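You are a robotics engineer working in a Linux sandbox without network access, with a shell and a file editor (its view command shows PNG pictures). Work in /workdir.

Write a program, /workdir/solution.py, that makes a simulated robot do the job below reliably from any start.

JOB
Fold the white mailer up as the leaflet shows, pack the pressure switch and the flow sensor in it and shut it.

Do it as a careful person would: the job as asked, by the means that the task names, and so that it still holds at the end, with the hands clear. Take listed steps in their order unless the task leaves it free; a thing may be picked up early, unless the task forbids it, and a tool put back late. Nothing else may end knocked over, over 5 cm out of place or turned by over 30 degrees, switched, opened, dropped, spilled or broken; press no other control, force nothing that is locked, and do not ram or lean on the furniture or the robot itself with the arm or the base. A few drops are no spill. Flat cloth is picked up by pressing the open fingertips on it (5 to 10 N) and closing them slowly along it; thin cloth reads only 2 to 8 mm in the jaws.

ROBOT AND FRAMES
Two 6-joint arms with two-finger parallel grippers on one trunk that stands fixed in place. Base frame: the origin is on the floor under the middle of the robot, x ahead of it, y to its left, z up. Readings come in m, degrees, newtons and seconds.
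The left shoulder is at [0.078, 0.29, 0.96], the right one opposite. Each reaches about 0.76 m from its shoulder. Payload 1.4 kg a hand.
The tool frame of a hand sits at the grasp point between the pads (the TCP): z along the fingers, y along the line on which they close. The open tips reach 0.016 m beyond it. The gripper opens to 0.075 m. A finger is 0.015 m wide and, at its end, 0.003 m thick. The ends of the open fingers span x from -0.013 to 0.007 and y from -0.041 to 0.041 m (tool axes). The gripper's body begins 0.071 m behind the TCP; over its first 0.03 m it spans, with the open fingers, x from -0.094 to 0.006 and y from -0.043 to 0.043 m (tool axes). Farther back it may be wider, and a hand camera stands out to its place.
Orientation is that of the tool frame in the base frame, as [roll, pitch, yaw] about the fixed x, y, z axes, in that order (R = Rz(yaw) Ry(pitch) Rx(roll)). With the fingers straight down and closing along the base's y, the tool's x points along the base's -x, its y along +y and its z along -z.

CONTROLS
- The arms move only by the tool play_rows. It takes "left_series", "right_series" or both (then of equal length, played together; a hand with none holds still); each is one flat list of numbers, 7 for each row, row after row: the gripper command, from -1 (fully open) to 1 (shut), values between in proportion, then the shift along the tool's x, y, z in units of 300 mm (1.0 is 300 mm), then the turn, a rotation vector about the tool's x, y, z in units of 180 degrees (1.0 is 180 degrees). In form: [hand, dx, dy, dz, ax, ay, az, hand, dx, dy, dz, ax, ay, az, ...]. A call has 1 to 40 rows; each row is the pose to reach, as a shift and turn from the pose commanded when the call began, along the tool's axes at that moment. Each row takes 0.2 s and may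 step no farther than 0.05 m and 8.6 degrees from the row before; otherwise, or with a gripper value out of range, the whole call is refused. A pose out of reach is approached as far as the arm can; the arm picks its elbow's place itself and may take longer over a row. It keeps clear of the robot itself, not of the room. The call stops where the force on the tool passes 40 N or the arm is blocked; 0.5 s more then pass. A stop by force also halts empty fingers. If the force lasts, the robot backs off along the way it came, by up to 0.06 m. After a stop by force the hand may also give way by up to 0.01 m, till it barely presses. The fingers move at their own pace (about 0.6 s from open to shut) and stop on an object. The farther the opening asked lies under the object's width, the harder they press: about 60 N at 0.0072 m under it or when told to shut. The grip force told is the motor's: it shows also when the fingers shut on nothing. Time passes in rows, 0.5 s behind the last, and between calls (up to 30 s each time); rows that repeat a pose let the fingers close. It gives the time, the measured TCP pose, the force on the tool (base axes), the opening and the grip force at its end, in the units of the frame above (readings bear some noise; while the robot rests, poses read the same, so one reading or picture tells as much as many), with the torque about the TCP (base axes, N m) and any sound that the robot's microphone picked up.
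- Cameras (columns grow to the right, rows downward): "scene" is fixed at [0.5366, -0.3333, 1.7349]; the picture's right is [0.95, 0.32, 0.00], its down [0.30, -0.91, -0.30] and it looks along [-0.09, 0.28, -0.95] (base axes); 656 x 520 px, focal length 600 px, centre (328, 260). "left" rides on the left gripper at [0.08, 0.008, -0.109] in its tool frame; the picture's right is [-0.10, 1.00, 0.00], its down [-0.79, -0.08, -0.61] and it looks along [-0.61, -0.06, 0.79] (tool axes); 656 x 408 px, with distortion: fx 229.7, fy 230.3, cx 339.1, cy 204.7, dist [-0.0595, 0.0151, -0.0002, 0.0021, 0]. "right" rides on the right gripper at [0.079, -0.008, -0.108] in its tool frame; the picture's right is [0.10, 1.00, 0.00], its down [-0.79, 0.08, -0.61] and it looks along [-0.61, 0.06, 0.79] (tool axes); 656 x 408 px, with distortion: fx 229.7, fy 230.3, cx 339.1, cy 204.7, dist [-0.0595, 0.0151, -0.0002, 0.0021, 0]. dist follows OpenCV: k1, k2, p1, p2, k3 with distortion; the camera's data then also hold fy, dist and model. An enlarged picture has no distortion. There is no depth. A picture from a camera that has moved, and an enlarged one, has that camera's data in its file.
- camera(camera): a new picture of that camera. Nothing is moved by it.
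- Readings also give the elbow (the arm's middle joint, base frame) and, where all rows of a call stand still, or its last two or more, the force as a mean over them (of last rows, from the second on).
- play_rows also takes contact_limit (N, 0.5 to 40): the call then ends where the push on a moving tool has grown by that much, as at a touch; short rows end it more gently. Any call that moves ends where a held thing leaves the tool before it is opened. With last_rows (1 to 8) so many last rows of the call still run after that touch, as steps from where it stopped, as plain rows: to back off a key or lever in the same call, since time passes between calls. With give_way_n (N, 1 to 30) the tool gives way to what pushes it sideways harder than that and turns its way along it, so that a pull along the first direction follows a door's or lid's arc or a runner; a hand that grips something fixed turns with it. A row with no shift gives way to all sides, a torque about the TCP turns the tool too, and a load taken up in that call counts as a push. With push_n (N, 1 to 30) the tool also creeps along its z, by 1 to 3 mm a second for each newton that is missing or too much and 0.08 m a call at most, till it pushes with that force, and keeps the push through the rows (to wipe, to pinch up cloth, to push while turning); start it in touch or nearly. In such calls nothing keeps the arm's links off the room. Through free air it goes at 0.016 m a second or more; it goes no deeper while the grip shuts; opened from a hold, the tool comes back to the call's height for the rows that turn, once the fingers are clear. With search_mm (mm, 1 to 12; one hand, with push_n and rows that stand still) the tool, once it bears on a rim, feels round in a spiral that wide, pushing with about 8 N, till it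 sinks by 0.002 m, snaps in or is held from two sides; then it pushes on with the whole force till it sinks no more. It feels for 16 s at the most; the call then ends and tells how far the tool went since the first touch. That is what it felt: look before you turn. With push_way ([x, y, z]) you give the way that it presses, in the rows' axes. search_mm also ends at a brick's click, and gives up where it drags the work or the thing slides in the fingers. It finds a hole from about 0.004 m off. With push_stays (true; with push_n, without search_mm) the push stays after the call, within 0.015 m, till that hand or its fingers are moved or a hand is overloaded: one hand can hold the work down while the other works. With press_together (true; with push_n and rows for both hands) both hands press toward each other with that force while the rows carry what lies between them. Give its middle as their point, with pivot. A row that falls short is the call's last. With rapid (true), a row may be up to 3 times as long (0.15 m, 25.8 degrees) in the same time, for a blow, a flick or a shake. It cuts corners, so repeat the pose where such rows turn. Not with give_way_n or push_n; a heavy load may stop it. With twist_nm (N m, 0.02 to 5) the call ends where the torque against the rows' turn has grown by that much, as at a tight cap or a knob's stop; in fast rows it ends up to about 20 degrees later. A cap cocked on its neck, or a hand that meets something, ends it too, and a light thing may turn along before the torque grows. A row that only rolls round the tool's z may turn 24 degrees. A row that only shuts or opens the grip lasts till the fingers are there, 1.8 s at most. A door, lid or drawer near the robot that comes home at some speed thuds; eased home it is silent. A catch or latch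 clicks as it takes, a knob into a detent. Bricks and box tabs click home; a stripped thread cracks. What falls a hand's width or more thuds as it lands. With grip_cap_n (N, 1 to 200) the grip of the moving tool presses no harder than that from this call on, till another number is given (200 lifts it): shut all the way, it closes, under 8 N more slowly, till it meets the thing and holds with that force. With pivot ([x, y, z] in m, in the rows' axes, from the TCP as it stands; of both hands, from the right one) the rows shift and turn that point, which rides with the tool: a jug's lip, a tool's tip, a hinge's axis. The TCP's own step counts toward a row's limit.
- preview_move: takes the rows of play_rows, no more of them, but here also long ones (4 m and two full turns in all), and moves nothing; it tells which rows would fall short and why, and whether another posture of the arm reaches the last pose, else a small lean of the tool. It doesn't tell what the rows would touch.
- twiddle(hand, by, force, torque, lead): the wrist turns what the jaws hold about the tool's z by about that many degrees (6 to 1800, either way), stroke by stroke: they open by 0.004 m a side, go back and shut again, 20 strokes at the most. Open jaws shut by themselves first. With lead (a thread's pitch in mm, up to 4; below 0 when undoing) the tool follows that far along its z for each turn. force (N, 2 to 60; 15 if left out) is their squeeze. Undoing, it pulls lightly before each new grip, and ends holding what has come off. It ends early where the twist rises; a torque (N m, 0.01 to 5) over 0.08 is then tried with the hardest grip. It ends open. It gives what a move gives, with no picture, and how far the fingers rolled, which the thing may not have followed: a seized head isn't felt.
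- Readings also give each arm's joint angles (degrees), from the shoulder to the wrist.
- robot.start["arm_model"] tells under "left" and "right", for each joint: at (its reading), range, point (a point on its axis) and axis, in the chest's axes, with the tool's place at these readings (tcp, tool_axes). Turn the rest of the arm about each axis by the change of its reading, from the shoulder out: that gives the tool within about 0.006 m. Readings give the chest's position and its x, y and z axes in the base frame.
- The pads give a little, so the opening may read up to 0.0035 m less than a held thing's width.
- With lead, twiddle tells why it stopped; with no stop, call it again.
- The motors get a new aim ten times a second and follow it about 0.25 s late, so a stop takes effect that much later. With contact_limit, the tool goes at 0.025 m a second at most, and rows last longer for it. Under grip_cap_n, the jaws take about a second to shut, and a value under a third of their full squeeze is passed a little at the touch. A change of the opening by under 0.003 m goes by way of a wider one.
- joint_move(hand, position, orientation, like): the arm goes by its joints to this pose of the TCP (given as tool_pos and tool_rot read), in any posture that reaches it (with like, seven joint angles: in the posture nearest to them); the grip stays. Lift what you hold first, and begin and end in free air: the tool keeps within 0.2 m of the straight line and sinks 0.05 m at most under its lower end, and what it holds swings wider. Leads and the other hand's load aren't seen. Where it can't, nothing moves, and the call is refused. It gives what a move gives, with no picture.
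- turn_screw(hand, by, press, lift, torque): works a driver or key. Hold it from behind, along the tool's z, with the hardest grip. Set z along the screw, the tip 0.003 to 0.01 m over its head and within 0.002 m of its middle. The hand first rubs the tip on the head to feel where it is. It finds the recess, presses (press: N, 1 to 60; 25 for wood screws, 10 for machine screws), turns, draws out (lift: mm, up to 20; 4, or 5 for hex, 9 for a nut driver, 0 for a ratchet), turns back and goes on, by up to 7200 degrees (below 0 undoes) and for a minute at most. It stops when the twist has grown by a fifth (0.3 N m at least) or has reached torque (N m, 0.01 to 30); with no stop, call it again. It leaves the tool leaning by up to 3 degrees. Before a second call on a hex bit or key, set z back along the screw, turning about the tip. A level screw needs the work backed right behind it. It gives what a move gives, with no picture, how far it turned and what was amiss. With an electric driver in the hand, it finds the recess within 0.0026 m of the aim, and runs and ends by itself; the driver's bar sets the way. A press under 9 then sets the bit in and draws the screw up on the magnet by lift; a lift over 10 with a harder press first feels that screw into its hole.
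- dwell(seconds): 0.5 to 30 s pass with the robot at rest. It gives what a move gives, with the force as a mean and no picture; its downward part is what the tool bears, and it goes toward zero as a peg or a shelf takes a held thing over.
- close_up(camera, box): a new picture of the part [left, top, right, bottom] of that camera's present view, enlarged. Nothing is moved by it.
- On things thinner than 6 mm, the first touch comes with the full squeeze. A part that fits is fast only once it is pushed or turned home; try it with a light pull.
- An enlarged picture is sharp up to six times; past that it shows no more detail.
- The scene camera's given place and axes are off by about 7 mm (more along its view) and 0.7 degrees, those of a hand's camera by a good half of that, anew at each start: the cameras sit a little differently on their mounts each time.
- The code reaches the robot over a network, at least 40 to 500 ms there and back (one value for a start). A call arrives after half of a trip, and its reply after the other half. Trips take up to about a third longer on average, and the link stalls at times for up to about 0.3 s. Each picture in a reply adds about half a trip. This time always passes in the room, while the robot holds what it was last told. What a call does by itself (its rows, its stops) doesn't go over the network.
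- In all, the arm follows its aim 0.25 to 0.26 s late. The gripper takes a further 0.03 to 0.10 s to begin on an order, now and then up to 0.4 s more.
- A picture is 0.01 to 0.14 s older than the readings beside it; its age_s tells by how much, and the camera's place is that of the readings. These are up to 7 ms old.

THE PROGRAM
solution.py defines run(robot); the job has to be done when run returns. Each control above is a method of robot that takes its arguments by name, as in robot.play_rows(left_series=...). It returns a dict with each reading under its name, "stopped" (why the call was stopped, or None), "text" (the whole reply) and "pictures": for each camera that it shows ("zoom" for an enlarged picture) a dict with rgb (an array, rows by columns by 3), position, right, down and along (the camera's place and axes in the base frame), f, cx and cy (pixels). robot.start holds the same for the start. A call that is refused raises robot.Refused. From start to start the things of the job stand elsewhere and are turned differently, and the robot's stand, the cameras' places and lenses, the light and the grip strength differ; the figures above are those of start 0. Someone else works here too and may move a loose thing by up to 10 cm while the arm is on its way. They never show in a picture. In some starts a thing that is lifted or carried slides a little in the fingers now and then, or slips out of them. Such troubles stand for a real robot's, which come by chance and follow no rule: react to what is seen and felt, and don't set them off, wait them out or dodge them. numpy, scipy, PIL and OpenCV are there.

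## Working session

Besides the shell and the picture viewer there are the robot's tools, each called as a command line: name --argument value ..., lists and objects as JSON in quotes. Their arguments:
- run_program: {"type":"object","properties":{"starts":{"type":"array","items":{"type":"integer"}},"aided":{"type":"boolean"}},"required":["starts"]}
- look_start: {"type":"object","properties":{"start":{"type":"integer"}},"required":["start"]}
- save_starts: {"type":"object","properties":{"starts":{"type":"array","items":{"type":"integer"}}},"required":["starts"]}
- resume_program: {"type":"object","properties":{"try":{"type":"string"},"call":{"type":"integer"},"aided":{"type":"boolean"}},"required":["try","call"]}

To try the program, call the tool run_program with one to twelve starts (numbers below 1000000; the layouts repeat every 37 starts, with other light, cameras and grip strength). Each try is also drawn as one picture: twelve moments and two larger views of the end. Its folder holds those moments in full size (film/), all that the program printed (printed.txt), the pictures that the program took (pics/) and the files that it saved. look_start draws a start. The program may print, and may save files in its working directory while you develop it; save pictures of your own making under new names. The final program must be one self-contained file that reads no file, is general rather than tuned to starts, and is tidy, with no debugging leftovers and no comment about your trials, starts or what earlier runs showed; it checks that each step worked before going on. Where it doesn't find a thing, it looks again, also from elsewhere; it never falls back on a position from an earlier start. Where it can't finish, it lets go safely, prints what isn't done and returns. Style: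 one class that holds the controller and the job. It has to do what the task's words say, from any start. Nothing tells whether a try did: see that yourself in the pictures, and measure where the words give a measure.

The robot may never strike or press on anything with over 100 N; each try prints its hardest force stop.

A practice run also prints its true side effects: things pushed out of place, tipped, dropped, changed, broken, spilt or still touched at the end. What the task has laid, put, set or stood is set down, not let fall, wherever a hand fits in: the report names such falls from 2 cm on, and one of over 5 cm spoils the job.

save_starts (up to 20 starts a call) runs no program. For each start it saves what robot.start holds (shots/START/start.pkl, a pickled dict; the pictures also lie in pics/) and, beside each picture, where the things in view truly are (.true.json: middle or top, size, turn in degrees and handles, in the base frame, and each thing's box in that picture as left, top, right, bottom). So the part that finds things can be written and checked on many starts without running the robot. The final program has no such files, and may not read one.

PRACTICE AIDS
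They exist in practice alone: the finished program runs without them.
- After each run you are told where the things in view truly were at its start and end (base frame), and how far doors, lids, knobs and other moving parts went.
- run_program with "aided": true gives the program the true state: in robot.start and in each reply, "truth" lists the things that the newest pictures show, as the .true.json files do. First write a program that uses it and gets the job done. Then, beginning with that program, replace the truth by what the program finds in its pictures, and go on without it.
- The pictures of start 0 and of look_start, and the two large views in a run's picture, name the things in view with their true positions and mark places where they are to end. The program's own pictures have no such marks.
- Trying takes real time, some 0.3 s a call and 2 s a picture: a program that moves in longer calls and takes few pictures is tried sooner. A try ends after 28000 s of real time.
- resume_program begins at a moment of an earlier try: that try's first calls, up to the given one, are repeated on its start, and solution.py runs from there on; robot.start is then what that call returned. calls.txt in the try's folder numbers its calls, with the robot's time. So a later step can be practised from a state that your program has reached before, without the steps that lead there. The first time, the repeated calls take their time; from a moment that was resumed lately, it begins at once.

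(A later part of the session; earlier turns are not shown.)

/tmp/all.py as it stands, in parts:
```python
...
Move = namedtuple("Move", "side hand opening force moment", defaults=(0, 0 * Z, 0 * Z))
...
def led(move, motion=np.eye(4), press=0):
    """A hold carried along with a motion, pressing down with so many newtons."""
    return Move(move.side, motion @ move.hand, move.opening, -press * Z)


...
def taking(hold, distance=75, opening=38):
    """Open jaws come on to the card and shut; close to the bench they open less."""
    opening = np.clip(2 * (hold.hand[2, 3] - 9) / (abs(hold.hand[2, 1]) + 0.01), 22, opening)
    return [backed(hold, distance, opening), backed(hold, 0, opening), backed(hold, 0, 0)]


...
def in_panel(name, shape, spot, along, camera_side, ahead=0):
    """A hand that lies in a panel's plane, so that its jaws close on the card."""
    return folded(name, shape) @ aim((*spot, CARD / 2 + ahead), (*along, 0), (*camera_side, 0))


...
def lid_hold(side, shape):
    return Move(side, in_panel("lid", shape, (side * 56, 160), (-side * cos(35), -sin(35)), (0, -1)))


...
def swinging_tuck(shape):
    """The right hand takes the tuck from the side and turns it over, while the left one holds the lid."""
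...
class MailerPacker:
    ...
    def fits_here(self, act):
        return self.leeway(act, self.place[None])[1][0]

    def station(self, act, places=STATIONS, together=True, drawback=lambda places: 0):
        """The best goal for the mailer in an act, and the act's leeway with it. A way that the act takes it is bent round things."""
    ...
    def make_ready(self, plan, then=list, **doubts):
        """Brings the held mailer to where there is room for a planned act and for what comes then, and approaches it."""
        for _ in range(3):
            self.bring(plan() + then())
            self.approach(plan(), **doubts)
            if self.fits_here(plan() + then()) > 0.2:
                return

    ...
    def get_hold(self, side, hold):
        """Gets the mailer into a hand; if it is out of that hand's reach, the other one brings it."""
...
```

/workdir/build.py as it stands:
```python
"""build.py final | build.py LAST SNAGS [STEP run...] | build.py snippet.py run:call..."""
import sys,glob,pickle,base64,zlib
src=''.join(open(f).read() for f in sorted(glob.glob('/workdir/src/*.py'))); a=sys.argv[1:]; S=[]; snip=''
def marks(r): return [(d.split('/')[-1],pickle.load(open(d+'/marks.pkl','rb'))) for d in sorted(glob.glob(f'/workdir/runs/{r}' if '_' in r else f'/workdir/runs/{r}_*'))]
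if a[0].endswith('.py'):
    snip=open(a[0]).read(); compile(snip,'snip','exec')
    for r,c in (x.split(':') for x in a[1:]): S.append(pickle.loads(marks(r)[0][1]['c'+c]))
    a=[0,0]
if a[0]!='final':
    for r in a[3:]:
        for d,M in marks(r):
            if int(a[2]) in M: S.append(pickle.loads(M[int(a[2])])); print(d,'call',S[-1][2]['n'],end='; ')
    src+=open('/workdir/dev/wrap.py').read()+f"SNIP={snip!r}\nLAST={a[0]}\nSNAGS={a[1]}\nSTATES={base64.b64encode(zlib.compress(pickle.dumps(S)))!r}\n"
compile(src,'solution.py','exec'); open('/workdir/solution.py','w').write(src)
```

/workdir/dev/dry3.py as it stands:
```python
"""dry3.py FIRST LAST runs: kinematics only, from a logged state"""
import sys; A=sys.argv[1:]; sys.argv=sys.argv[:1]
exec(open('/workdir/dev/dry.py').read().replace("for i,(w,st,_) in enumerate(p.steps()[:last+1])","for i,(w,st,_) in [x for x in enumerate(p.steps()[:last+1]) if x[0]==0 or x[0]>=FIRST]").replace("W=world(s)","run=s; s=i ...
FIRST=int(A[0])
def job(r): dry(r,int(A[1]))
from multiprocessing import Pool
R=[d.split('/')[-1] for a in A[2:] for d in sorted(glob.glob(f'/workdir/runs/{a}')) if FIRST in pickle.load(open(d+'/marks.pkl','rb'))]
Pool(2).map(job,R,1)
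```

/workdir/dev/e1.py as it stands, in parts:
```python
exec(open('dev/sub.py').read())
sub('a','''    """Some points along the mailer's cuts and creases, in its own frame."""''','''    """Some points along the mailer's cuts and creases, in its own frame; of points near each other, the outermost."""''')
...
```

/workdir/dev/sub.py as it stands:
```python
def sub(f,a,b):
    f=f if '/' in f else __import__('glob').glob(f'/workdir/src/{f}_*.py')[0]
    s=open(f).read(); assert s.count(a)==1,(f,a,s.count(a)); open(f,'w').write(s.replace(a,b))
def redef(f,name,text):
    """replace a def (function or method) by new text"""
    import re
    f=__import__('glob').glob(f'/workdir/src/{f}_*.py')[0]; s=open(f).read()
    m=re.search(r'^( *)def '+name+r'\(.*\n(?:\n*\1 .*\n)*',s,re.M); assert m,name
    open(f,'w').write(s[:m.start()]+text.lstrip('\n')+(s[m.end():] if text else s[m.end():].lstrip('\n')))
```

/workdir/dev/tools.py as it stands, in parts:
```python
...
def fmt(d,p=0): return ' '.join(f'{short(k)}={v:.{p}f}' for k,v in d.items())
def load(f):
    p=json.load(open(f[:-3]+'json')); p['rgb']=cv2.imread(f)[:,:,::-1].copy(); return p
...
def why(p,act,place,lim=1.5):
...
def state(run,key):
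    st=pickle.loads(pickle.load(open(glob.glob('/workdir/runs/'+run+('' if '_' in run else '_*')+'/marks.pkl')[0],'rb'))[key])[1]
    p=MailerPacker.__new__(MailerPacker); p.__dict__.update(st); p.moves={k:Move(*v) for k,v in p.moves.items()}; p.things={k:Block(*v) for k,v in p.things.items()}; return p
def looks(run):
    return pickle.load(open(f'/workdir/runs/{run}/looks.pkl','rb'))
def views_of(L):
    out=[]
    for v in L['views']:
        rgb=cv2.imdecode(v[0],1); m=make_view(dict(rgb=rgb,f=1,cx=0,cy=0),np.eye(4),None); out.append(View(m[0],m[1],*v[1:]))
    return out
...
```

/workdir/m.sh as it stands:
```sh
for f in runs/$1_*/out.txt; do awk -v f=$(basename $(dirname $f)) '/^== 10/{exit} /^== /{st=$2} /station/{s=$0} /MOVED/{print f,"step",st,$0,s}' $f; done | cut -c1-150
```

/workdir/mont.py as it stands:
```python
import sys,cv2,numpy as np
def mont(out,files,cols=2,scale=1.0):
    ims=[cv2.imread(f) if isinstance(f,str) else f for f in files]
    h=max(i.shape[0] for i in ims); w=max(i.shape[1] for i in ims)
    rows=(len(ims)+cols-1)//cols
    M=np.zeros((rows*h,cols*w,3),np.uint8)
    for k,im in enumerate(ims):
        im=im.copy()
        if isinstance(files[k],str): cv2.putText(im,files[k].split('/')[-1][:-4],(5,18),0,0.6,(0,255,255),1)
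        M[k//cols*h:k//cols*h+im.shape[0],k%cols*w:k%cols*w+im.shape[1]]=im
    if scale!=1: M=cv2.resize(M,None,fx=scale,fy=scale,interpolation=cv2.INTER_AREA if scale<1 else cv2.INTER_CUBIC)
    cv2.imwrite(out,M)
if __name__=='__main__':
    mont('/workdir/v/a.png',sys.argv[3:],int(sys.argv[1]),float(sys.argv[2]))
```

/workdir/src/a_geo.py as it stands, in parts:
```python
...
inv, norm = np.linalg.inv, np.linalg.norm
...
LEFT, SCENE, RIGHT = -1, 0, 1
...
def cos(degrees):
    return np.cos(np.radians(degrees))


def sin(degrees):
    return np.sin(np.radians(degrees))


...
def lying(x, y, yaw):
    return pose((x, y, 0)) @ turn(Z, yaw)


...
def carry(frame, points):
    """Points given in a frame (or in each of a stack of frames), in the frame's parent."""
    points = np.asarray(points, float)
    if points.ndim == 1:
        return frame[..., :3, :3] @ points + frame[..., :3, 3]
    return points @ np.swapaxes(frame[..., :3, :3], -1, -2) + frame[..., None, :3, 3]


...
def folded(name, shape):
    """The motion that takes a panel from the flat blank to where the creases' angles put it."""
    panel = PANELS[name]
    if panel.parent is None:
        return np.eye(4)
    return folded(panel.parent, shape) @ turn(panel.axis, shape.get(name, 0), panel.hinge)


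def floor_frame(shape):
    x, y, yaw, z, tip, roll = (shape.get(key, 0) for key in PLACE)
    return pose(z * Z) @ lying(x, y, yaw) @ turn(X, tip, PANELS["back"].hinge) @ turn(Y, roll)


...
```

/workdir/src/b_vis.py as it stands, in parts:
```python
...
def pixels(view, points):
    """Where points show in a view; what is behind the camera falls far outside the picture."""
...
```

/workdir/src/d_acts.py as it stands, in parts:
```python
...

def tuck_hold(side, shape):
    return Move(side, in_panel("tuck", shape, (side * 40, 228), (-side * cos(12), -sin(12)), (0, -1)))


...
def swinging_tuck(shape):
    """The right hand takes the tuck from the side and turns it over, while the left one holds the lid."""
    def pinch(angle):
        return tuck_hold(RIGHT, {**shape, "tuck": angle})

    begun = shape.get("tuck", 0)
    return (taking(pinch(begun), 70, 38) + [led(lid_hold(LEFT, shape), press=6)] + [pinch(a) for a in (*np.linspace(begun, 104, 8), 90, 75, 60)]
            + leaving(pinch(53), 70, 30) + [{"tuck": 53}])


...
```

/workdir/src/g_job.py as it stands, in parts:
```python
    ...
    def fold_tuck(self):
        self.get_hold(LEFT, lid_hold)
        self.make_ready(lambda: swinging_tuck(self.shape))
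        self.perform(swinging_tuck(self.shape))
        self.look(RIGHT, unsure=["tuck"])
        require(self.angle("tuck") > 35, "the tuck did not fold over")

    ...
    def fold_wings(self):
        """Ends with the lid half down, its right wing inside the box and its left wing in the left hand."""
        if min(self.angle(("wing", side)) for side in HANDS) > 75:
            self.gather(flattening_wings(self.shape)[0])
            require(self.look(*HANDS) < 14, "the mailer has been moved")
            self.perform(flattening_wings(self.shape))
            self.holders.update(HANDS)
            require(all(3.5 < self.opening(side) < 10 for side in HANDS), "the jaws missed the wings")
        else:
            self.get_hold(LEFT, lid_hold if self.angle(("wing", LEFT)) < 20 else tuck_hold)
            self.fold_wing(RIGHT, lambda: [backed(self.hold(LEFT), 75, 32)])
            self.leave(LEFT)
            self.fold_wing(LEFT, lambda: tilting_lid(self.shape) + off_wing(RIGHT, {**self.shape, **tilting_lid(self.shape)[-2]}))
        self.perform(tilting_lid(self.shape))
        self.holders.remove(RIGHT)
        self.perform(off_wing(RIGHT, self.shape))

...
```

```bash
cd /workdir && sed -n '/== 11/,$p' runs/135_start143/out.txt | cut -c1-200; cat > /tmp/t.py <<'E'
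exec(open('/workdir/dev/tools.py').read())
for f in sorted(glob.glob('/workdir/runs/13[025]_*/marks.pkl')):
    M=pickle.load(open(f,'rb')); o=f.split('/')[-2]
    for k in (12,13,14):
        if k not in M: continue
        _,st,D,_=pickle.loads(M[k]); m=D['box']; B=lying(m['centre'][0]*1e3,m['centre'][1]*1e3,m['yaw'])
        if k<14: o+=' |'+' '.join('%4.0f,%3.0f,%3.0f'%(*carry(inv(B),np.array(t['centre'])*1e3)[:2],(t['yaw']-m['yaw'])%180-90) for t in D['items'].values())
        if k==13: o+=' tuck %.0f tilt %.0f'%(D['ang']['tuck'],m['tilt'])
        if k==14: o+=' | '+fmt({n:D['ang'][n] for n in ('lid','tuck',('wing',-1),('wing',1))})
    print(o)
E
python3 /tmp/t.py
```

```text
== 11 pack the second item t=656 cpu=187
325 approach: box(0, -2, 1, 0) LOOK 0.81/604
326 stow: R(28 8 80)-0-2-1 o31.4 F4
327 stow: R(28 8 18)-0-3-0 o31.9 F1
   MOVED 328 pres [ 0.  0. -8.]
328 stow: R(28 3 95)-0+0-3 o41.8 F1 box(0, -1, 1, 0)
== 12 fold the tuck over t=695 cpu=193
344 approach: box(-4, 2, 1, 0) LOOK 0.82/669
345 take: L(-56 64 109)-1-1-1 o2.2 F2
   station 358,198,-75 1.1 from 406,158,-35
   MOVED 346 pres [-59.  27.   1.]
   MOVED 346 flow [-27.  50.   0.]
346 carry_for: L(-56 64 109)-1+0-2 o2.2 F2 box(-4, 3, 1, 0)
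349 approach: box(-1, 2, 0, 0) LOOK 0.82/431
   MOVED 350 pres [28.  4.  1.]
350 fold_tuck: L(-56 64 109)-1+9-4 o2.2 F2 R(108 47 181)-2+1-1 o30.2 F3 box(-3, 16, 0, 1) lid=-4 tuck=42
   MOVED 351 flow [0. 5. 3.]
352 fold_tuck: box(5, 3, 0, 1) LOOK 0.79/554 tuck~30(42)
352 do_job: L(-48 51 109)-1+9-4 o2.2 F2 R(117 34 181)-2+1-1 o30.2 F3 SNAG the tuck did not fold over ['fold_tuck']
362 inspect: box(1, -3, 1, 0) lid=1 LOOK 0.82/1044
== 12 fold the tuck over t=756 cpu=208
365 approach: box(-2, 2, 1, 0) LOOK 0.86/700 outL~93(90)
   MOVED 366 pres [ -5. -13.  -1.]
   MOVED 366 flow [ 0. -7. -2.]
366 take: L(-56 55 110)+1+1-1 o2.2 F1 box(2, 1, 1, 0) tuck=32
   station 410,220,-74 2.2 from 373,204,-78
   MOVED 367 pres [35. 16.  0.]
   MOVED 367 flow [32. 14.  1.]
367 carry_for: L(-56 55 110)+1-1+0 o2.2 F2 box(2, -2, -1, 1)
370 approach: box(3, 3, 0, 1) LOOK 0.78/534
371 fold_tuck: L(-56 57 110)+1+3+0 o2.2 F3 R(108 31 179)+0-1-1 o30.0 F2 box(1, 5, 0, 1) tuck=47
373 fold_tuck: box(4, 3, 0, 1) LOOK 0.79/568
== 13 fold the wings in and shut the lid t=789 cpu=215
   station 380,184,-78 2.6 from 406,223,-74
   MOVED 375 pres [-26. -38.   0.]
   MOVED 375 flow [-22. -36.   0.]
375 carry_for: L(-53 55 110)+2+3+1 o2.2 F2 box(4, 4, 0, 1)
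378 approach: box(2, 0, 0, 1) front? LOOK 0.84/566
380 fold_wing: L(-56 52 110)+1+2+0 o2.2 F3 R(53 54 94)-3-3+1 o5.8 F4 box(2, -2, 0, 1) wingR=172 front?
381 leave: L(-117 54 153)+2+2+1 o32.2 F2 box(1, 0, -1, 1)
   station 400,40,-90 2.1 from 384,182,-78
   MOVED 383 pres [   7. -144.    0.]
   MOVED 383 flow [  23. -136.   -2.]
383 carry_for: R(53 54 94)-3-1+1 o5.5 F4 box(-1, 1, -2, 0)
386 approach: box(-2, 3, 1, 0) LOOK 0.80/375 tuck~51(46) outL~93(90)
389 fold_wing: L(-53 55 94)+2+0-1 o5.0 F3 R(48 60 94)-2-2+1 o5.5 F1 box(0, 1, 1, 0) wingL=172 front?
   MOVED 390 flow [-7. -3.  1.]
390 fold_wings: L(-53 24 83)+4-3+2 o5.0 F2 R(53 24 83)-3-4+1 o5.8 F3 box(1, -4, 1, 1) back=91 lid=40 front?
391 fold_wings: R(125 0 117)-0+1+0 o26.4 F3 box(1, 0, 3, 1) wingR=103 front?
   station 419,14,-99 1.1 from 398,38,-93
   MOVED 393 flow [ 29. -18.  -1.]
393 carry_for: L(-53 24 83)-2-0+1 o4.8 F3 box(-5, 2, 4, 1)
   MOVED 395 pres [ 19. -23.   1.]
396 approach: box(1, -2, 1, 0) LOOK 0.84/455 outL~95(90)
397 shut_lid: L(-46 23 83)-1+0-0 o4.8 F4 R(17 -19 108)+2+1+2 o39.6 F4 box(2, 0, 1, 0) tuck=106
398 shut_lid: L(-46 13 68)-0+1+2 o4.8 F8 R(17 -25 67)+1+2+2 o46.3 F7 box(2, 0, 2, 1) lid=68 tuck=115 back?
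   MOVED 399 pres [16. 12. -2.]
   MOVED 399 flow [14. -1.  0.]
399 shut_lid: L(-111 -4 98)+0+0+0 o18.0 F3 R(112 -27 120)-0+2+1 o58.1 F2 box(1, 5, 3, 0) lid=92 wingL=103 wingR=142 front? back?
408 inspect: box(2, -1, 1, 0) tuck=87 back? LOOK 0.84/839 lid~87(92) outL~93(90) wingL~94(103) wingR~100(142)
== end t=926 cpu=239
130_start100 |  26, -2,  0  -27,  7,  0 |  23, -6, -3  -30, -4, -4 tuck 44 tilt 1 | lid=92 tuck=87 wingL=103 wingR=103
130_start101
130_start79 | -24,  8, -1   24,  3, -1 | -27, -2, -4   23, -9, -2 tuck 51 tilt 2 | lid=92 tuck=88 wingL=103 wingR=103
130_start80 | -26, -3,  0   27,  8,  0 | -21, 16,  5   30, 19,  7 tuck 50 tilt 3 | lid=95 tuck=84 wingL=103 wingR=103
130_start81 | -25, 11, -1   24,  8,  0 | -27, 14, -1   21, 13, -7 tuck 54 tilt 2 | lid=92 tuck=87 wingL=103 wingR=103
130_start82 |  25, -4,  0  -27,  5,  0 |  33, 16,  5  -24, -2,  7 tuck 44 tilt 3 | lid=92 tuck=88 wingL=103 wingR=103
130_start83 | -26, -4,  0   28,  1,  0 | -24, -4,  2   27, -2,  0 tuck 44 tilt 1 | lid=92 tuck=88 wingL=103 wingR=103
130_start85 | -25, -7,  0   25, -1,  0 | -25, -6,  2   26,  2,  2 tuck 46 tilt 2 | lid=92 tuck=88 wingL=103 wingR=103
130_start87 |  30,  0,  0  -25,  2, -1 |  32,  3,  3  -29,-10, -1 tuck 45 tilt 1 | lid=92 tuck=87 wingL=103 wingR=103
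130_start89 | -24, 11,  0   27, 11,  0 | -27, 17, -2   27, 17, -1 tuck 50 tilt 3 | lid=92 tuck=88 wingL=103 wingR=103
130_start93
130_start97
132_start101 |  27,  8,  0  -24,  2,  0 |  30, 16,  2  -25,  0,  1 tuck 46 tilt 2
132_start103 |  24, -1, -1  -27, 13,  0 |  32, 19,  2  -23, 20,  0 tuck 32 tilt 16 | lid=92 tuck=88 wingL=103 wingR=103
132_start104 | -27, -5,  0   25,  1,  1 | -26, -4, -1   28,  3, -6 tuck 51 tilt 2 | lid=92 tuck=87 wingL=103 wingR=103
132_start105 | -25, -3,  1   28,  5,  0 | -25, 15, 12   29, 17,  1 tuck 44 tilt 2 | lid=92 tuck=87 wingL=103 wingR=103
132_start107 | -28, 10,  0   26,  2,  1 | -32, -2, -1   27,  1, -4 tuck 42 tilt 3 | lid=41 tuck=37 wingL=104 wingR=103
132_start108 |  32,  6, -1  -24,  5, -1 |  34, 14, -2  -27,  5, -3 tuck 46 tilt 1 | lid=92 tuck=87 wingL=103 wingR=103
132_start109 | -26,  9,  0   27,  5, -1 | -30, -2, -7   31, -1,  1 tuck 51 tilt 1 | lid=93 tuck=86 wingL=103 wingR=103
132_start84 |  24,  0, -1  -26, 10,  0 |  26, -0, -1  -25,  9,  0 tuck 57 tilt 2 | lid=94 tuck=85 wingL=103 wingR=103
132_start93 |  27, -5,  0  -25,  4,  0 |  27,-11, -1  -19,  5,  2 tuck 52 tilt 2 | lid=93 tuck=86 wingL=103 wingR=103
132_start94
132_start97 |  26, -2,  0  -27,  5,  0 |  26,  5,  1  -27, 10,  0 tuck 45 tilt 1 | lid=92 tuck=88 wingL=103 wingR=103
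132_start99 |  27,  5,  0  -25,  1,  0 |  27,  5,  0  -24,  1, -1 tuck 56 tilt 1
135_start111 |  25, -1,  0  -26,  6,  0 |  25, 19, -1  -25, 19,  2 tuck 48 tilt 7 | lid=92 tuck=88 wingL=103 wingR=103
135_start112 | -27,  7,  0   26, -0,  0 | -28,  8,  1   24, -2, -5 tuck 53 tilt 2 | lid=92 tuck=88 wingL=103 wingR=103
135_start113 |  23, -6,  0  -27,  4,  0 |  28,-10,  6  -27, -4, -3 tuck 51 tilt 2 | lid=92 tuck=87 wingL=103 wingR=103
135_start114 |  28, -5,  0  -27,  5,  0 |  34, 16, -2  -26, -1, -2 tuck 51 tilt 2 | lid=93 tuck=87 wingL=103 wingR=103
135_start115 | -27,  7,  1   25,  7,  0 | -25,  6,  1   26,  6,  0 tuck 56 tilt 3 | lid=92 tuck=87 wingL=103 wingR=103
135_start123 | -25,  7, -1   32,  4, -1 | -22, 15,  0   34, 18, -1 tuck 47 tilt 5 | lid=92 tuck=88 wingL=103 wingR=103
135_start125 | -24, -5,  0   28,  3,  0 | -23, -5,  0   29,  3,  0 tuck 56 tilt 1 | lid=94 tuck=85 wingL=103 wingR=103
135_start128 |  23, -3, -1  -26,  5, -1 |  21, -6,-12  -26,  1, -1 tuck 52 tilt 2 | lid=92 tuck=88 wingL=103 wingR=103
135_start129 |  24, -2,  0  -26,  4,  0 |  25, -6,  1  -27, -5, -1 tuck 45 tilt 1 | lid=92 tuck=87 wingL=103 wingR=103
135_start133 | -25,  8,  0   25,  7, -1 | -28,  1, 12   26, 14, 14 tuck 44 tilt 2 | lid=93 tuck=86 wingL=103 wingR=103
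135_start139 | -26, -4,  1   23,  6,  0 | -28,-13, -3   21, -7, -2 tuck 50 tilt 2 | lid=92 tuck=87 wingL=103 wingR=103
135_start143 |  29,  4, -1  -27,  2,  0 |  39, 11, 30  -28,-14,  1 tuck 47 tilt 1 | lid=92 tuck=87 wingL=103 wingR=142
```

```bash
cd /workdir && grep -h 'fold_tuck: L' runs/13[025]_*/out.txt -H | sed 's/runs.//;s/.out.txt//;s/ fold_tuck://' | cut -c1-130; cat > /tmp/t.py <<'E'
exec(open('/workdir/dev/tools.py').read())
ims=[]
for run,n in (('132_start107',339),('132_start103',298),('135_start143',349),('132_start84',273)):
    Ls=looks(run); i=[l['n'] for l in Ls].index(n)
    for L in Ls[i:i+2]:
        V=views_of(L); c=carry(floor_frame(L['after'])@folded('lid',L['after']),np.array([[-30,190,0.]]))
        for v,h in zip(V,(80,200)):
            x,y=pixels(v,c)[0].astype(int); im=np.pad(v.rgb[:,:,::-1],((300,300),(300,300),(0,0)))[y+300-h:y+300+h,x+300-h:x+300+h]
            ims.append(cv2.resize(im,(340,340),interpolation=cv2.INTER_CUBIC))
mont('/workdir/v/a.png',ims,4,1.0)
E
python3 /tmp/t.py
```

```text
130_start100:310 L(-56 65 109)+0+5-1 o2.1 F3 R(108 48 181)+0+2-1 o30.4 F3 box(-2, 7, 0, 1) back=84 lid=-2 tuck=44 front?
130_start79:237 L(-56 63 109)+1+5-1 o2.1 F3 R(108 45 181)-0+3+1 o30.6 F3 box(-2, 8, -1, 2) tuck=51 lid=-4
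130_start80:396 L(-56 67 109)-1+6-1 o2.2 F3 R(108 52 181)-1+0-1 o30.2 F4 box(-2, 9, -1, 3) lid=2 tuck=50 front?
130_start81:347 L(-56 65 109)+1+2-2 o2.2 F3 R(108 50 181)-0+1-1 o30.4 F2 box(-1, -1, -1, 2) back=83 lid=-2 tuck=54 front?
130_start82:372 L(-56 63 109)+1+4-2 o2.0 F3 R(108 44 181)+2+2-1 o29.7 F3 box(-5, 6, -1, 3) lid=-2 tuck=44
130_start83:320 L(-56 64 109)+1+6-1 o2.1 F2 R(108 46 181)-1+1-1 o30.3 F2 box(-1, 5, -1, 1) back=83 lid=-0 tuck=44 front?
130_start85:323 L(-56 63 109)+2+2+1 o2.2 F4 R(108 46 181)-1+1-2 o30.4 F3 box(-2, -1, -1, 2) back=83 lid=-2 tuck=46 front?
130_start87:243 L(-56 64 109)-0+5-3 o2.1 F3 R(108 48 181)-0+1-2 o30.4 F3 box(-2, 4, -1, 1) back=83 lid=-2 tuck=45 front?
130_start89:289 L(-56 66 109)+0+7-2 o2.3 F3 R(108 50 181)-1+0-1 o30.4 F2 box(0, 6, 0, 3) back=82 lid=2 tuck=50
132_start101:497 L(-56 63 109)+1+4+1 o2.1 F3 R(108 46 181)+1-0-0 o30.2 F3 box(0, 2, 0, 2) back=82 lid=0 tuck=46 front?
132_start103:299 L(-56 66 109)+2+8+1 o2.2 F3 R(108 50 181)+0+1+0 o29.7 F3 box(-6, 1, -1, 16) lid=12 tuck=32
132_start104:292 L(-56 60 109)+1+4-0 o2.1 F3 R(108 41 181)-0+1-1 o30.4 F2 box(-2, 3, 0, 2) back=84 lid=-1 tuck=51
132_start105:287 L(-56 65 109)-2+6-4 o2.1 F2 R(108 49 181)-1+0-1 o30.3 F4 box(-5, 11, -1, 2) lid=-3 tuck=44
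132_start107:340 L(-56 65 109)-2+6-5 o2.0 F2 R(108 49 181)-0+1-1 o30.3 F2 box(-3, 9, 0, 3) lid=-3 tuck=42
132_start108:275 L(-56 60 109)+2+4-1 o2.2 F3 R(108 41 181)+0+1-1 o30.1 F3 box(1, 6, 0, 1) lid=-4 tuck=46
132_start109:443 L(-56 62 109)+0+6-1 o2.2 F3 R(108 44 181)-1+1-0 o30.5 F3 box(-2, 11, -1, 1) lid=-4 tuck=51
132_start84:274 L(-56 62 109)+3+1+2 o2.0 F3 R(108 43 181)-0+2-2 o30.3 F4 box(1, 1, -1, 2) tuck=57 front?
132_start93:398 L(-56 60 109)+2+4+1 o2.0 F3 R(108 42 181)-0+1-1 o29.6 F2 box(-1, 4, -1, 2) lid=-4 tuck=52
132_start97:256 L(-56 62 109)+0+4-1 o2.1 F4 R(108 45 181)-1+1-1 o30.4 F2 box(-1, 5, -1, 1) lid=-4 tuck=45 front?
132_start99:518 L(-56 65 109)+2+4+1 o2.4 F3 R(108 49 181)-0+1+2 o30.3 F2 box(1, 2, -1, 1) back=82 lid=-2 tuck=56
135_start111:277 L(-56 67 109)+3-1+2 o2.1 F4 R(108 53 181)+0+3-1 o30.2 F3 box(-1, -5, -1, 7) lid=-1 tuck=48 front?
135_start112:338 L(-56 66 109)-0+8+0 o2.1 F3 R(108 51 181)-1+3-1 o30.2 F4 box(-2, 10, -1, 2) back=82 lid=-1 tuck=53 front?
135_start113:376 L(-56 63 109)+0+4-1 o2.1 F3 R(108 44 181)+0-0-1 o30.3 F3 box(-4, 8, -1, 2) lid=-4 tuck=51
135_start114:291 L(-56 61 109)+0+6-0 o2.0 F3 R(108 42 181)-0+1-1 o30.3 F3 box(-1, 5, 0, 2) lid=-4 tuck=51
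135_start115:345 L(-56 66 109)+2+4+1 o2.3 F4 R(108 50 181)-1+1-2 o30.4 F3 box(-1, 1, -1, 4) lid=-2 tuck=56 front?
135_start123:277 L(-56 64 109)+2+3+1 o2.0 F5 R(108 47 181)+1+2-1 o30.4 F3 box(0, 1, 0, 5) lid=-1 tuck=47 front?
135_start125:276 L(-56 64 109)+2+3+0 o2.2 F5 R(108 46 181)-1+2-1 o30.2 F2 box(0, 0, 0, 1) back=82 lid=-1 tuck=56 front?
135_start128:319 L(-56 59 109)+2+3+1 o2.3 F3 R(108 41 181)+0+0-3 o30.4 F3 box(-1, 1, -1, 3) lid=-5 tuck=52
135_start129:297 L(-56 61 109)+0+4-1 o2.2 F3 R(108 42 181)+1+1-1 o30.2 F3 box(-1, 8, -1, 1) back=87 lid=-3 tuck=45
135_start133:269 L(-56 61 109)-5+5-8 o2.1 F1 R(108 42 181)-0+2-2 o30.2 F3 box(-10, 9, -1, 2) lid=-4 tuck=44
135_start139:361 L(-56 63 109)-0+3-1 o2.2 F4 R(108 45 181)+0+1-2 o30.2 F3 box(-2, 2, -1, 2) back=83 lid=0 tuck=51 front?
135_start143:350 L(-56 64 109)-1+9-4 o2.2 F2 R(108 47 181)-2+1-1 o30.2 F3 box(-3, 16, 0, 1) lid=-4 tuck=42
135_start143:371 L(-56 57 110)+1+3+0 o2.2 F3 R(108 31 179)+0-1-1 o30.0 F2 box(1, 5, 0, 1) tuck=47
```

View /workdir/v/a.png

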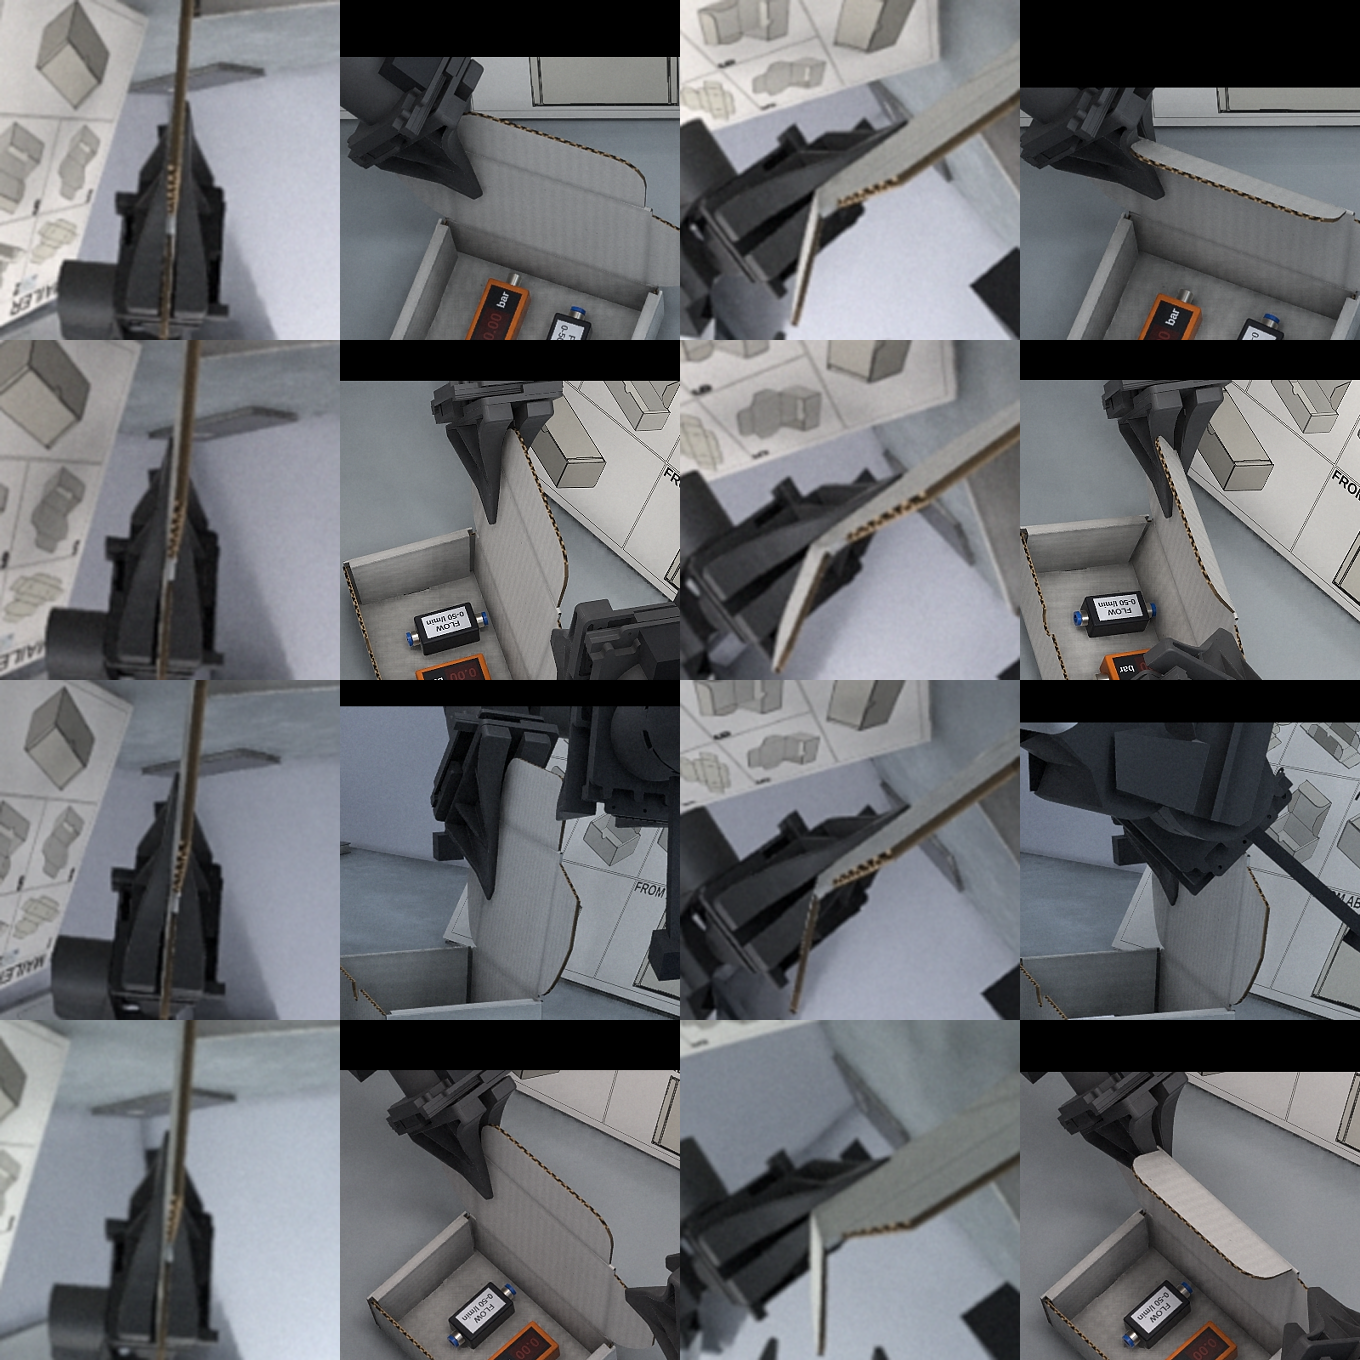

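```bash
cd /workdir && cp -r src /tmp/src135 && cat > /tmp/e.py <<'E'
exec(open('dev/sub.py').read())
sub('d','''def tuck_hold(side, shape):''','''def level_lid_hold(side, shape):
    """A hold that keeps the fingers' struts out of the tuck's way."""
    return Move(side, in_panel("lid", shape, (side * 56, 160), (-side * cos(24), -sin(24)), (0, -1)))


def tuck_hold(side, shape):''')
sub('d',"[led(lid_hold(LEFT, shape), press=6)]","[led(level_lid_hold(LEFT, shape), press=6)]")
sub('g','''        self.get_hold(LEFT, lid_hold)
        self.make_ready(lambda: swinging_tuck''','''        self.get_hold(LEFT, level_lid_hold)
        self.make_ready(lambda: swinging_tuck''')
sub('g',"self.get_hold(LEFT, lid_hold if self.angle","self.get_hold(LEFT, level_lid_hold if self.angle")
E
python3 /tmp/e.py; (python3 dev/dry3.py 12 13 135_start115 135_start128 135_start139 135_start143 132_start99 132_start107 > /tmp/d1.txt 2>&1 &) ; python3 dev/dry3.py 12 13 135_start111 135_start112 135_start114 135_start125 132_start93 132_start103  2>&1 | cut -c1-250; sleep 5; cat /tmp/d1.txt | cut -c1-250; for r in 135_start115 135_start128 135_start139 132_start99 135_start111 135_start112; do echo $r $(sed -n '/== 12/,$p' runs/$r/out.txt | grep station | awk '{print $3"@"$2}'); done
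```

```text
135_start112 0.3@351,171,-74 |12 1.9@329,34,-79 1.9@396,25,-89 1.2@428,-26,-101 |13 t=145 n=34 pics=12 cpu=55
135_start111 0.1@465,39,-89 0.1@460,43,-89 0.1@467,37,-89 |12 1.9@379,49,-80 1.6@410,20,-85 2.1@490,-13,-95 |13 t=178 n=42 pics=16 cpu=72
135_start114 0.2@367,149,-75 |12 1.9@366,74,-89 1.9@397,21,-90 2.1@450,-68,-102 |13 t=144 n=34 pics=12 cpu=42
135_start125 0.3@368,143,-77 |12 1.9@361,73,-89 1.9@398,26,-90 2.5@490,-68,-98 |13 t=146 n=35 pics=12 cpu=44
132_start93 0.4@366,163,-75 |12 1.9@353,30,-79 1.9@401,20,-91 1.4@426,-38,-102 |13 t=146 n=34 pics=12 cpu=50
132_start103 0.5@382,156,-79 |12 1.9@360,81,-88 1.9@392,45,-87 2.4@500,-32,-94 |13 t=147 n=35 pics=12 cpu=41
135_start128 0.5@402,155,-79 |12 2.0@344,92,-84 1.1@408,121,-77 0.2@463,130,-83 |13 t=150 n=35 pics=12 cpu=53
135_start115 0.5@385,161,-78 |12 1.9@393,118,-81 1.6@403,97,-81 0.1@460,137,-82[T44>22] 0.2@460,138,-82[T22>22] 0.1@461,137,-82[T23>22] |13 t=176 n=41 pics=16 cpu=66
135_start139 0.4@369,164,-76 |12 2.0@349,90,-85 1.9@391,15,-89 1.2@402,-52,-105 |13 t=145 n=34 pics=12 cpu=52
135_start143 0.5@398,160,-79 |12 2.0@345,91,-85 1.9@398,45,-88 0.8@421,11,-99 |13 t=146 n=34 pics=12 cpu=54
132_start99 0.4@365,155,-77 |12 1.9@342,98,-83 1.4@364,57,-88 0.5@376,-20,-107[T35>25] |13 t=144 n=34 pics=12 cpu=45
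135_start115 0.8@335,221,-72 1.9@318,176,-74 1.4@403,96,-81 1.6@401,87,-82 0.3@466,150,-80
135_start128 1.3@362,208,-74 1.5@400,117,-77 1.4@383,100,-81 0.3@462,132,-82
135_start139 1.1@364,196,-77 1.9@395,6,-90 0.8@401,-52,-107
132_start99 0.7@321,199,-75 1.7@320,138,-79 1.3@360,54,-88
135_start111 1.0@451,65,-90 1.4@411,17,-85 1.6@494,-19,-98
135_start112 0.9@326,209,-72 2.2@320,172,-74 1.6@390,6,-82 1.5@430,-27,-97
```

```bash
cd /workdir && sed -i 's/level_lid_hold/shallow_lid_hold/g' src/*.py && cat > /tmp/e.py <<'E'
exec(open('dev/sub.py').read())
sub('d','''(side * 56, 160), (-side * cos(24), -sin(24)), (0, -1)))''','''(side * 60, 160), (-side * cos(31), -sin(31)), (0, -1)))''')
E
python3 /tmp/e.py; cat > /tmp/t.py <<'E'
exec(open('/workdir/dev/tools.py').read())
for run in sys.argv[1:]:
    p=state(run,12); h=shallow_lid_hold(LEFT,p.shape); act=[{}]+taking(h)+swinging_tuck(p.shape)
    g,l=p.station(act); print(run,g,round(l,1),'take here',p.fits_here(taking(h)).round(1),p.fits_here(taking(lid_hold(LEFT,p.shape))).round(1)); why(p,act,g,1.3)
E
(python3 /tmp/t.py 135_start111 135_start115 135_start143 > /tmp/d1.txt &); python3 /tmp/t.py 135_start112 135_start114 135_start128; cat /tmp/d1.txt;  sed -n '/== 2 /,/== 3/p' runs/135_start113/out.txt | cut -c1-150;  sed -n '/== 2 /,/== 3/p' runs/135_start115/out.txt | cut -c1-150; grep -c 'slide: L' runs/135*/out.txt | cut -d: -f2 | tr '\n' ' '; sh m.sh 135
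```

```text
135_start112 [340. 184. -74.] 0.8 take here 3.4 4.1
[340. 184. -74.] {'card': (-3.6, 22), 'Lj4+': (1.2, 1), 'Rj5-': (0.7, 4), 'Rj4-': (0.8, 15)}
135_start114 [360. 172. -74.] 0.6 take here 3.5 4.2
[360. 172. -74.] {'card': (-4.1, 22), 'Rj5-': (0.5, 4), 'Rj4-': (0.6, 15)}
135_start128 [380. 196. -74.] 1.1 take here 2.9 3.3
[380. 196. -74.] {'card': (-5.4, 22), 'Rj5-': (1.0, 4)}
135_start111 [460.  52. -90.] 0.9 take here 2.9 3.7
[460.  52. -90.] {'card': (-4.6, 22), 'Lleaflet': (0.8, 1), 'Rj5-': (0.8, 4), 'Rj4-': (0.9, 15)}
135_start115 [360. 196. -74.] 0.6 take here 3.0 3.4
[360. 196. -74.] {'card': (-1.1, 0), 'Lj4+': (1.0, 1), 'Rj5-': (0.5, 4), 'Rj4-': (0.9, 15)}
135_start143 [350. 196. -74.] 1.0 take here 1.9 2.6
[350. 196. -74.] {'card': (-1.0, 0), 'Rj5-': (0.9, 4), 'Rj4-': (1.3, 15)}
== 2 fold the front wall up t=181 cpu=50
   station 400,88,-2 1.4 from 373,113,-14
149 slide: L(-0 165 83)+0-1+1 o0.0 F2 ^2.3 R(115 -0 83)-0-2-0 o0.0 F2 ^2.2 box(1, 2, 1, 0)
   station 400,88,-2 1.4 from 403,91,-1
157 approach: box(-1, 0, 0, 0) LOOK 0.93/471
163 get_under_front: L(-35 -77 1)+1-2+0 o63.0 F22 ^0.8 R(30 -121 6)-1-0+1 o0.0 F3 box(-1, -4, 0, 0)
164 get_under_front: L(-35 -76 14)-1+10-6 o33.3 F22 ^0.8 box(-1, -5, 0, 0)
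165 get_under_front: L(-35 -77 73)-2-2+1 o75.0 F2 ^0.8 box(-1, -4, 0, 0)
165 do_job: L(-35 -77 73)-2-2+1 o75.0 F2 ^0.8 R(30 -121 6)-1-0+1 o0.0 F2 SNAG the finger slipped off the front wall's edge ['fold_front', 'get_under_f
175 inspect: box(-2, 1, 0, 0) front? LOOK 0.96/954
== 2 fold the front wall up t=248 cpu=58
   station 400,88,-2 1.4 from 402,85,-1
180 approach: box(-1, 0, -1, 0) LOOK 0.94/485
186 get_under_front: L(-35 -77 1)+1-1+1 o63.3 F21 ^1.5 R(30 -122 6)+0+0+3 o0.0 F2 box(-1, -4, -1, 0)
187 get_under_front: L(-35 -76 14)+2+2-1 o60.6 F22 ^1.5 front=24
188 get_under_front: R(30 -92 13)+0-4-4 o0.0 F1
189 get_under_front: L(-35 -77 73)+0-0+0 o75.0 F2 ^1.5 box(-4, 1, 1, 3) front=11
194 fold_front: L(0 92 6)-3+1+0 o0.0 F15 ^2.0 R(30 -91 28)+1-1+0 o0.0 F1 box(-4, 13, 1, 39) back=38
198 fold_front: L(22 20 6)-4+1+0 o0.0 F20 ^3.6 box(-3, 0, 1, 0) front=30 back=35
200 fold_front: box(-1, 1, 0, 0) LOOK 0.89/508
201 fold_front: L(-4 20 71)-1-1+3 o0.0 F2 ^3.6 R(30 -104 63)-0-0-3 o0.0 F3 box(-1, 3, 1, 0) front=68
204 fold_front: box(-2, 1, 0, 0) LOOK 0.86/801
== 3 fold the back wall up t=305 cpu=63
== 2 fold the front wall up t=118 cpu=35
   station 380,160,-2 0.6 from 383,161,-0
73 approach: box(-1, 1, 0, 0) LOOK 0.95/451
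79 get_under_front: L(-35 -77 1)+1-1-1 o63.0 F21 ^0.4 R(30 -122 6)-0-1+1 o0.0 F3 box(-2, -1, 0, 0)
80 get_under_front: L(-35 -76 14)+2+4-5 o47.5 F16 ^0.4 box(-1, -1, 0, 0) front=6
81 get_under_front: L(-35 -77 73)-0-2-1 o74.9 F1 ^0.4 box(-1, 2, 0, 0)
81 do_job: L(-35 -77 73)-0-2-1 o74.9 F1 ^0.4 R(30 -122 6)-0-1+1 o0.0 F1 SNAG the finger slipped off the front wall's edge ['fold_front', 'get_under_fr
91 inspect: box(1, 1, 0, 0) front? LOOK 0.95/981
== 2 fold the front wall up t=166 cpu=40
   station 380,160,-2 0.6 from 382,162,-0
96 approach: box(0, 2, 0, 0) LOOK 0.95/443
102 get_under_front: L(-35 -77 1)+2-2-1 o62.7 F17 ^-1.7 R(30 -122 6)+1+1+3 o0.0 F2 box(0, -1, 0, 0)
103 get_under_front: L(-35 -76 14)+1+3-4 o58.4 F24 ^-1.7 front=29
104 get_under_front: R(30 -92 13)+2+0-0 o0.0 F4
105 get_under_front: L(-35 -77 73)-2-2-4 o74.9 F2 ^-1.7 box(-4, 3, 2, 2) front=14
111 fold_front: L(0 92 6)-2+1-2 o0.0 F13 ^-1.7 R(30 -91 28)+2+1+1 o0.0 F2 box(-6, 16, 2, 38) back=38
115 fold_front: L(22 20 6)-4+2-3 o0.0 F19 ^-0.5 box(-4, 3, 2, 0) front=31 back=35
117 fold_front: box(-2, 2, 0, 0) LOOK 0.91/468
118 fold_front: L(-4 20 71)+1-2-1 o0.0 F3 ^-0.5 R(30 -104 63)+0-2-4 o0.0 F3 box(-1, 3, 1, 0) front=68
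121 fold_front: box(1, 1, 1, 0) LOOK 0.84/763
== 3 fold the back wall up t=227 cpu=44
1 4 5 2 1 1 1 3 2 1 3 4 135_start128 step 2    MOVED 123 pres [3. 6. 0.]    station 370,112,-10 -0.2 from 374,116,-10
```

```bash
cd /workdir && python3 build.py final && python3 -c "import solution"
```

```text
(no output)
```

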